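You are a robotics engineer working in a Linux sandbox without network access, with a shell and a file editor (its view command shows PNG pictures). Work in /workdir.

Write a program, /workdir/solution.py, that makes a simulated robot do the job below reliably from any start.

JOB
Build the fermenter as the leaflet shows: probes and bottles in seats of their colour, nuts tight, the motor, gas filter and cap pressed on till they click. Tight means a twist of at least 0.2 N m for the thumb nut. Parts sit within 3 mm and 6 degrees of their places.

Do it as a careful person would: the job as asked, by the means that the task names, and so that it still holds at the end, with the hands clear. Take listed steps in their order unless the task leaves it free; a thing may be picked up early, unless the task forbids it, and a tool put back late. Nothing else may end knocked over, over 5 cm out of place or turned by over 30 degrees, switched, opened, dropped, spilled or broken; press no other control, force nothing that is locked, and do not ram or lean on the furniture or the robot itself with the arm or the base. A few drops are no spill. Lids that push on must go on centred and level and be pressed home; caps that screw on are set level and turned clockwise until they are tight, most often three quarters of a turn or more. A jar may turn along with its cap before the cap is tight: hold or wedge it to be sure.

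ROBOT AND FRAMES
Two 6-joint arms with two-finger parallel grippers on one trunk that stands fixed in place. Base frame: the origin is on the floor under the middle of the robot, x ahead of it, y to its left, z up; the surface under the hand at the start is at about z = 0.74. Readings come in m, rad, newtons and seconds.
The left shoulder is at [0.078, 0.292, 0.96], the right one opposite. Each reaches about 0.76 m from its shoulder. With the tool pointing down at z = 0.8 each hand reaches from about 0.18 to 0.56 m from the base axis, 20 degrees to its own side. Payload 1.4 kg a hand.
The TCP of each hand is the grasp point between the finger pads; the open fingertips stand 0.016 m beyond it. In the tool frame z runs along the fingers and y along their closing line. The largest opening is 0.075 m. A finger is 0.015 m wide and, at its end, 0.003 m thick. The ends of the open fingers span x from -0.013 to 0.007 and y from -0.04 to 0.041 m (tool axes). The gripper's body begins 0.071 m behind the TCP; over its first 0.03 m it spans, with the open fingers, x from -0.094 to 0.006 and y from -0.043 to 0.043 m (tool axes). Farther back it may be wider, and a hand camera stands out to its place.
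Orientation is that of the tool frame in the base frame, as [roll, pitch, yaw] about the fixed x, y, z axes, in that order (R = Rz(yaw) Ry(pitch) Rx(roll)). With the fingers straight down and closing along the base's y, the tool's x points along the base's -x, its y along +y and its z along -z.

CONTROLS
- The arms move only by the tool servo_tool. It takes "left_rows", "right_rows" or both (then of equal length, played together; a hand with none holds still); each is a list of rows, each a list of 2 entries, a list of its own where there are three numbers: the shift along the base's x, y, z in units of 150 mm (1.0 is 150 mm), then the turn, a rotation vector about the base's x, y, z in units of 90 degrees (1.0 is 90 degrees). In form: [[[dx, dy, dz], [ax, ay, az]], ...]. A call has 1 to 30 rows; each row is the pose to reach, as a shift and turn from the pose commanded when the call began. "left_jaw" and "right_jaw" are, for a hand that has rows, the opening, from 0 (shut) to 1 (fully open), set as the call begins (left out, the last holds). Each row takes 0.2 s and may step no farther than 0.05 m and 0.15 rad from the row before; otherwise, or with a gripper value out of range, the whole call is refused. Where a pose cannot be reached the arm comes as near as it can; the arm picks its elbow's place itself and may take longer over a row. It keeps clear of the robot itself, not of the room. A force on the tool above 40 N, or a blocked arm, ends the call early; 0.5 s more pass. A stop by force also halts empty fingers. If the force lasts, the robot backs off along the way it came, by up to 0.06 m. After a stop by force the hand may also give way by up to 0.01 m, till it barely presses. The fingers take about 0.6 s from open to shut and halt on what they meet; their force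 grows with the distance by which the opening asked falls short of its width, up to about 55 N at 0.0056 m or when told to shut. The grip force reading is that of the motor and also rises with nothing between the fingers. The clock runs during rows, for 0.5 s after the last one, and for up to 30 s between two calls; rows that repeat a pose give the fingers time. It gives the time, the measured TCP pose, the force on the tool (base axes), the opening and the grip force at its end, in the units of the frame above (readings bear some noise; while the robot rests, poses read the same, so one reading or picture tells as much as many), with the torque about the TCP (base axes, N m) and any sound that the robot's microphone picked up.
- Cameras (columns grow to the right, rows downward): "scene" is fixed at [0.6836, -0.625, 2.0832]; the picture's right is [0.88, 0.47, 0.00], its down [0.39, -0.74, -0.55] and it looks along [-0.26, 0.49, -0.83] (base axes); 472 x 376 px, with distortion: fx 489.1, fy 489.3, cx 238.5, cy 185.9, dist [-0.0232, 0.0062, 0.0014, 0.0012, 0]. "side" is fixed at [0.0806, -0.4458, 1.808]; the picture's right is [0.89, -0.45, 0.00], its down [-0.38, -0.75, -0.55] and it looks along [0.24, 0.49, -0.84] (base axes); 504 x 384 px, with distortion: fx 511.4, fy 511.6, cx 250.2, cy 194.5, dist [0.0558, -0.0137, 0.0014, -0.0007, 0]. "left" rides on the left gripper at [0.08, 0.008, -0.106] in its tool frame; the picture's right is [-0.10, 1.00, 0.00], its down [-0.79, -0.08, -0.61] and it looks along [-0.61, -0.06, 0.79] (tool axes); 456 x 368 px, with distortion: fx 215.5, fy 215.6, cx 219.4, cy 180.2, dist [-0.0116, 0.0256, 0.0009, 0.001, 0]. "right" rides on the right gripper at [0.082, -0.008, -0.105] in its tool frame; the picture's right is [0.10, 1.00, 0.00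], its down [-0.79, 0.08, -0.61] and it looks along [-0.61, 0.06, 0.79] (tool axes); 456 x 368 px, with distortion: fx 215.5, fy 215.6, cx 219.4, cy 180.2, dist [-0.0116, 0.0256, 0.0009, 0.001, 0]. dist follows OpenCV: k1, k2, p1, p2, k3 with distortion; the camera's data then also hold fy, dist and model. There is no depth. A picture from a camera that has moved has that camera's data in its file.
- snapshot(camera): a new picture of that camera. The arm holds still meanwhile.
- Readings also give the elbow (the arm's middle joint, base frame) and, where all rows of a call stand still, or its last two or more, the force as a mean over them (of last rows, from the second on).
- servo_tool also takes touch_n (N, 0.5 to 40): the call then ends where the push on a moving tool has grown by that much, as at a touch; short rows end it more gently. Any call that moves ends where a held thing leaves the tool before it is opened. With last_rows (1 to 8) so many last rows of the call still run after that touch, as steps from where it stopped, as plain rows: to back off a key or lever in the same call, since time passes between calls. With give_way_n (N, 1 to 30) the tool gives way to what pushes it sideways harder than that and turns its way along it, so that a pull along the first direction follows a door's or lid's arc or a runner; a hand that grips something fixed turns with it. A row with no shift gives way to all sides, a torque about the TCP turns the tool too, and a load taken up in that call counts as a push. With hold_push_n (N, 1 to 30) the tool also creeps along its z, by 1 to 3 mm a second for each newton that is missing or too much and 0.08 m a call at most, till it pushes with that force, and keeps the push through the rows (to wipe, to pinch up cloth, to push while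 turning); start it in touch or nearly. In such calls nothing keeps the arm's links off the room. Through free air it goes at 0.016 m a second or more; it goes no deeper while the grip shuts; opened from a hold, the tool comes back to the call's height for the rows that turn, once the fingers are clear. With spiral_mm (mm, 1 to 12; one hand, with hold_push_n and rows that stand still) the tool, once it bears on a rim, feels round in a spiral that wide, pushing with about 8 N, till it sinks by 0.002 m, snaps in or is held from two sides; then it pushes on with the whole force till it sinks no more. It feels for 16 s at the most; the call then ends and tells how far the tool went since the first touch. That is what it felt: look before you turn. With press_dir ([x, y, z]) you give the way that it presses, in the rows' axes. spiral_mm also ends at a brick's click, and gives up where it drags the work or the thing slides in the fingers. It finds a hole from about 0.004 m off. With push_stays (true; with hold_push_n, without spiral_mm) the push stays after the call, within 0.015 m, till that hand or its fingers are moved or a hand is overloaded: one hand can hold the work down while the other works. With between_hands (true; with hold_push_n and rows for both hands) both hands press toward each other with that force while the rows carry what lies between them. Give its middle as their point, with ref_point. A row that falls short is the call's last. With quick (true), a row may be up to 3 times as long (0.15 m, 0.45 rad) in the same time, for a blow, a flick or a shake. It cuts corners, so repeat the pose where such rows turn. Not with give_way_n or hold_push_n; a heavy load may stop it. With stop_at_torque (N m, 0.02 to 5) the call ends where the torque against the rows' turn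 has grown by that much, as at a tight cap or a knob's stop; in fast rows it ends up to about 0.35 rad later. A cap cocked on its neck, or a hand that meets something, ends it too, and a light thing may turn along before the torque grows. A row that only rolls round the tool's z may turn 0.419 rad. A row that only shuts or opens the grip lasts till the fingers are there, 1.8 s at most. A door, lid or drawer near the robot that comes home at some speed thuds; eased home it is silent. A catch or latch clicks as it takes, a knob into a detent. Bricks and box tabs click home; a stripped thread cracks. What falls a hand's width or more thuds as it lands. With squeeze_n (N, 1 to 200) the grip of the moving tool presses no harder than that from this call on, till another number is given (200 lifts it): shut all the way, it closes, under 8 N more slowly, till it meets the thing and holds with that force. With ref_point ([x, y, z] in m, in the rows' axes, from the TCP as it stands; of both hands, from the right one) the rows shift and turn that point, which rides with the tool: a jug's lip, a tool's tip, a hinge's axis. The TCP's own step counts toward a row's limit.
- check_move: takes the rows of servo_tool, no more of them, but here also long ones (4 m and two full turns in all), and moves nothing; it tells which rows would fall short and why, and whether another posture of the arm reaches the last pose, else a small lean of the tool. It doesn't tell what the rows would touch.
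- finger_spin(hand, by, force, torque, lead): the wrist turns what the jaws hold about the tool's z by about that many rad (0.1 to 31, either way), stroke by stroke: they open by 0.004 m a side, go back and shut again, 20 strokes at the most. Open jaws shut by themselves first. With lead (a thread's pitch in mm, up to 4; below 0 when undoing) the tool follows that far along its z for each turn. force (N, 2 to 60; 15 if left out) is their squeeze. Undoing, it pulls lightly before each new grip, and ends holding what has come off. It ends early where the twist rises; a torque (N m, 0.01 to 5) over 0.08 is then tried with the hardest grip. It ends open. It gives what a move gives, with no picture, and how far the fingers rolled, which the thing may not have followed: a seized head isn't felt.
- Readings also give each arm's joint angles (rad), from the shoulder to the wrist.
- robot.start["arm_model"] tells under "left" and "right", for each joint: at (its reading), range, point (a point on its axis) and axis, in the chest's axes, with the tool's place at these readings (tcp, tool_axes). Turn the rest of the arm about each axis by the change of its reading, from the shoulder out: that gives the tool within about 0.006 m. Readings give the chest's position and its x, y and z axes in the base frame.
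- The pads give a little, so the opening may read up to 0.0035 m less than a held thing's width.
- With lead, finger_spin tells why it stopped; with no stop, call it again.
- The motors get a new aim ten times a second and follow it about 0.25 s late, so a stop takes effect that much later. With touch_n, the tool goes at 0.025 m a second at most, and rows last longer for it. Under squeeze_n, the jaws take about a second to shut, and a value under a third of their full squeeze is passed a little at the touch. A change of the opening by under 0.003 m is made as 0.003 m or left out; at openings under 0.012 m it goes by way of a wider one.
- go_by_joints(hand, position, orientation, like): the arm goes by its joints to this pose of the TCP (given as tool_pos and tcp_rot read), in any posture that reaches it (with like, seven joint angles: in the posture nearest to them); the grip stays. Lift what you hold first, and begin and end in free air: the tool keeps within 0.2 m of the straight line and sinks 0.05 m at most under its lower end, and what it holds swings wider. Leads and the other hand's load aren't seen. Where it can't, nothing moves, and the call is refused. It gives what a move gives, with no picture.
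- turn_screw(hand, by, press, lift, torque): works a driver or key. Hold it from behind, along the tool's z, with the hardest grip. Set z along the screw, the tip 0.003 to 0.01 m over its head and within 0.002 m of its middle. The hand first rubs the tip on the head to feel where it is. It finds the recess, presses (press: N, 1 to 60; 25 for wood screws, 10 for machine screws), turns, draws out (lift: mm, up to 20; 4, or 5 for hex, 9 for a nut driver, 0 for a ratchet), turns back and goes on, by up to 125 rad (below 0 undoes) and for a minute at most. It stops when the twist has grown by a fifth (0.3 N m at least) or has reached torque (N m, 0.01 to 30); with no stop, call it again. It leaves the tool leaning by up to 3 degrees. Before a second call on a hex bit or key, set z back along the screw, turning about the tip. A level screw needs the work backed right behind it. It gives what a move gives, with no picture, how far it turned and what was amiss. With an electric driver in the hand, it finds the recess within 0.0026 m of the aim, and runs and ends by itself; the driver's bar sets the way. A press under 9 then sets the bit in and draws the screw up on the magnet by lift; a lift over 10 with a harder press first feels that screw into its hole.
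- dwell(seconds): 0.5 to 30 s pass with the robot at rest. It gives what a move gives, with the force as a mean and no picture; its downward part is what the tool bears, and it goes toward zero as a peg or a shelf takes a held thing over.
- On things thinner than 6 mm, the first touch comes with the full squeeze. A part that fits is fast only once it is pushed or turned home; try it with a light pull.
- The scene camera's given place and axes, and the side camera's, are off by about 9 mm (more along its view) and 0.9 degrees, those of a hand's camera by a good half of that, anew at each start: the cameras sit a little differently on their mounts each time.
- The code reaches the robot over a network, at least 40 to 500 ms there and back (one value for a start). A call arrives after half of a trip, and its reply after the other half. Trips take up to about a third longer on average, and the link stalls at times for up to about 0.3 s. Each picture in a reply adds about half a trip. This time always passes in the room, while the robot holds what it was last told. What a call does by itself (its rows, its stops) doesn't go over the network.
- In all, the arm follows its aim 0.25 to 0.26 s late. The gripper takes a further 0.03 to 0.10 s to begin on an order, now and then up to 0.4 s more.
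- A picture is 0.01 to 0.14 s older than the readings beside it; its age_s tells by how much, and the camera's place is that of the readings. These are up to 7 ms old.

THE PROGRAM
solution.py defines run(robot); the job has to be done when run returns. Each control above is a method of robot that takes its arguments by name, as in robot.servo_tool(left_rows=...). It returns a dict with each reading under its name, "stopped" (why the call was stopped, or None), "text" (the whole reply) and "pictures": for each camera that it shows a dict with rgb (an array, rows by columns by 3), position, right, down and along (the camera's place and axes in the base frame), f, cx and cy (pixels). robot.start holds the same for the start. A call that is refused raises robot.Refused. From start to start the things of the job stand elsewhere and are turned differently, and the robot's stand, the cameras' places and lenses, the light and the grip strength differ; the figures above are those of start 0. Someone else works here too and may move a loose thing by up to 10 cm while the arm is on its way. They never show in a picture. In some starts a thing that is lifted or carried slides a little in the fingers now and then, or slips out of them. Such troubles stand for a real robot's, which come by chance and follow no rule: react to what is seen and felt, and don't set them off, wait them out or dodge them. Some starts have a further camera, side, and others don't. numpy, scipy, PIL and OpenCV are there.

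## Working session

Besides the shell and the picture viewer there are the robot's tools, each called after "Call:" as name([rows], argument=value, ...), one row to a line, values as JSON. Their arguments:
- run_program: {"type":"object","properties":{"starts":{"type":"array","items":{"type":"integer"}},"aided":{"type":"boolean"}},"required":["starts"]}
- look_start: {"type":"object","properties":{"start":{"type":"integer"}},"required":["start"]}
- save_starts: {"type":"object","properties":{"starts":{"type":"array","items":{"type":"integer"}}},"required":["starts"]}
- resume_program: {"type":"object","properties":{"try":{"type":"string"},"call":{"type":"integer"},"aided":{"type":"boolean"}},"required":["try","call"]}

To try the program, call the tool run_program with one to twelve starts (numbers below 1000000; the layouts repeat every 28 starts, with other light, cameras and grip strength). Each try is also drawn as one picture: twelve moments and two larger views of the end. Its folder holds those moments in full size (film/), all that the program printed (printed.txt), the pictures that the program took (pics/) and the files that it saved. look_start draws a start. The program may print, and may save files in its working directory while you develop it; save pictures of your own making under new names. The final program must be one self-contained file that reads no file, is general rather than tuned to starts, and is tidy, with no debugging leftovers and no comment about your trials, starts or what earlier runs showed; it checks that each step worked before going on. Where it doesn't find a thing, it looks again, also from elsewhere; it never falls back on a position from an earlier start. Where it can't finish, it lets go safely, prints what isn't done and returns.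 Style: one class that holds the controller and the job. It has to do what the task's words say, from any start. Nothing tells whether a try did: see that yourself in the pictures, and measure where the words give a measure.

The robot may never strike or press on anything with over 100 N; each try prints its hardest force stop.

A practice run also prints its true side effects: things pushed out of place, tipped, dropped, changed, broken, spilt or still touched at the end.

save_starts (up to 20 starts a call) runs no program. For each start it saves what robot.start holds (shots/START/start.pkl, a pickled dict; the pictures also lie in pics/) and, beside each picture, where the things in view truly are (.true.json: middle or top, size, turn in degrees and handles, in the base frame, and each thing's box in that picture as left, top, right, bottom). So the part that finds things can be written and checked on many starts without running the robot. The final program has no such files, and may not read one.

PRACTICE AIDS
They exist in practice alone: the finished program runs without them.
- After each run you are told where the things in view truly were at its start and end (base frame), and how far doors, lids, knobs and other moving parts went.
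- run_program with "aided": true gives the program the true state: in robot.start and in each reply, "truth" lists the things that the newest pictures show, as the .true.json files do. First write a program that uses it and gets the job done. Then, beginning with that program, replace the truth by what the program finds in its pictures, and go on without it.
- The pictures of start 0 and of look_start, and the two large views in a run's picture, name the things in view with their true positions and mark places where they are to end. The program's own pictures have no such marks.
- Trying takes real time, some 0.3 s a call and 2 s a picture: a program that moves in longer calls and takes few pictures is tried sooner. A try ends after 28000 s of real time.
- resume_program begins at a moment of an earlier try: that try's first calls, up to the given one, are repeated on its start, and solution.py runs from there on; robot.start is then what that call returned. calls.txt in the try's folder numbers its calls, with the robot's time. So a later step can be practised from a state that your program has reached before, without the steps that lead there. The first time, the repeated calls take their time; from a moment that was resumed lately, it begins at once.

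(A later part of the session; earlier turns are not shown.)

View /workdir/v/last6.png

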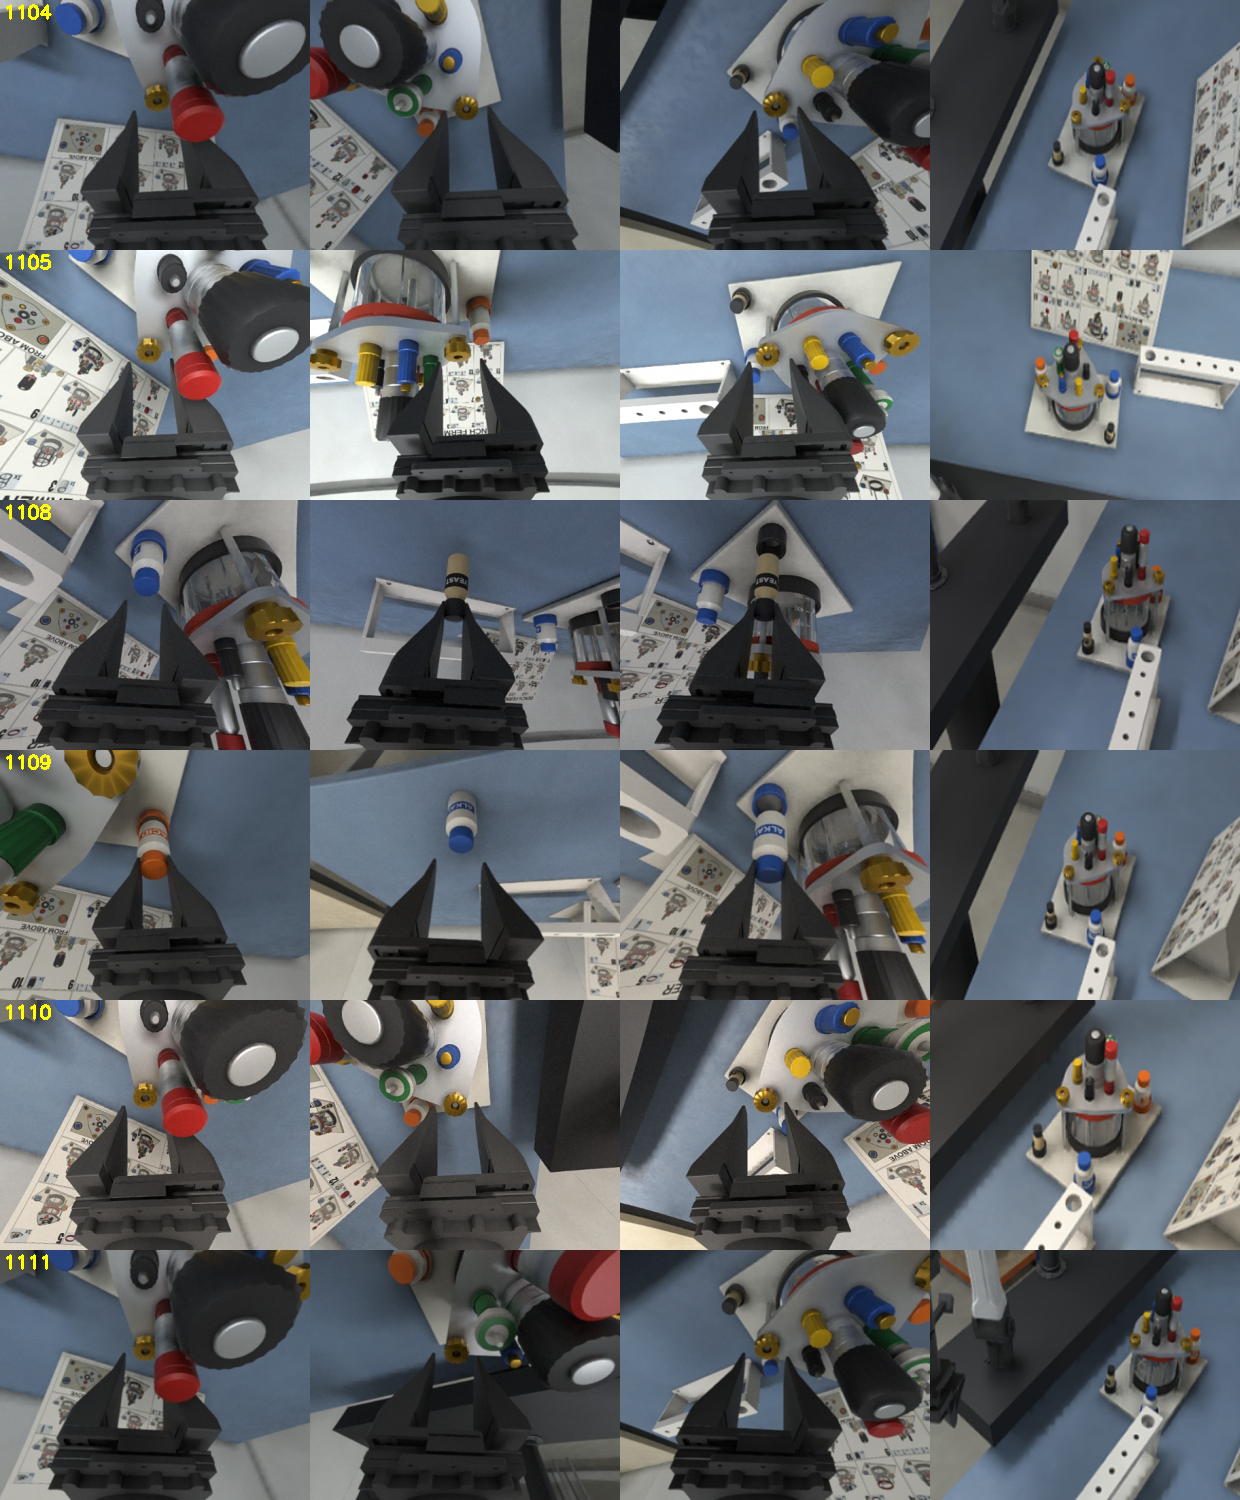

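View /workdir/v/a.png

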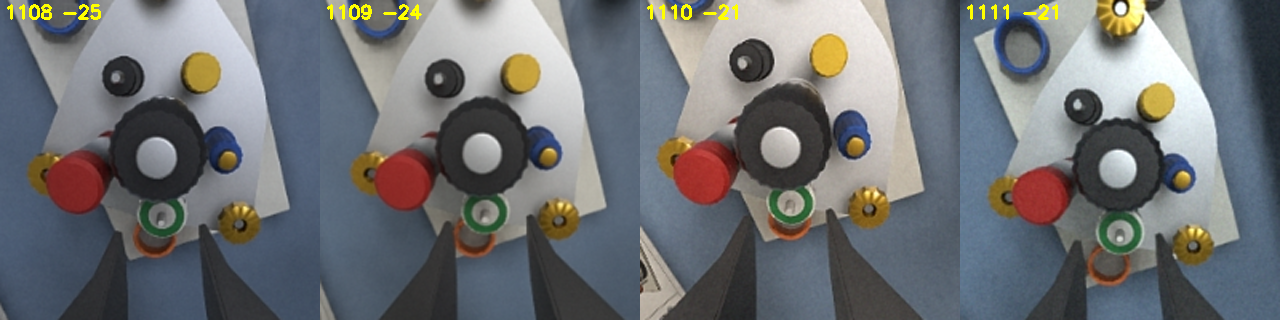

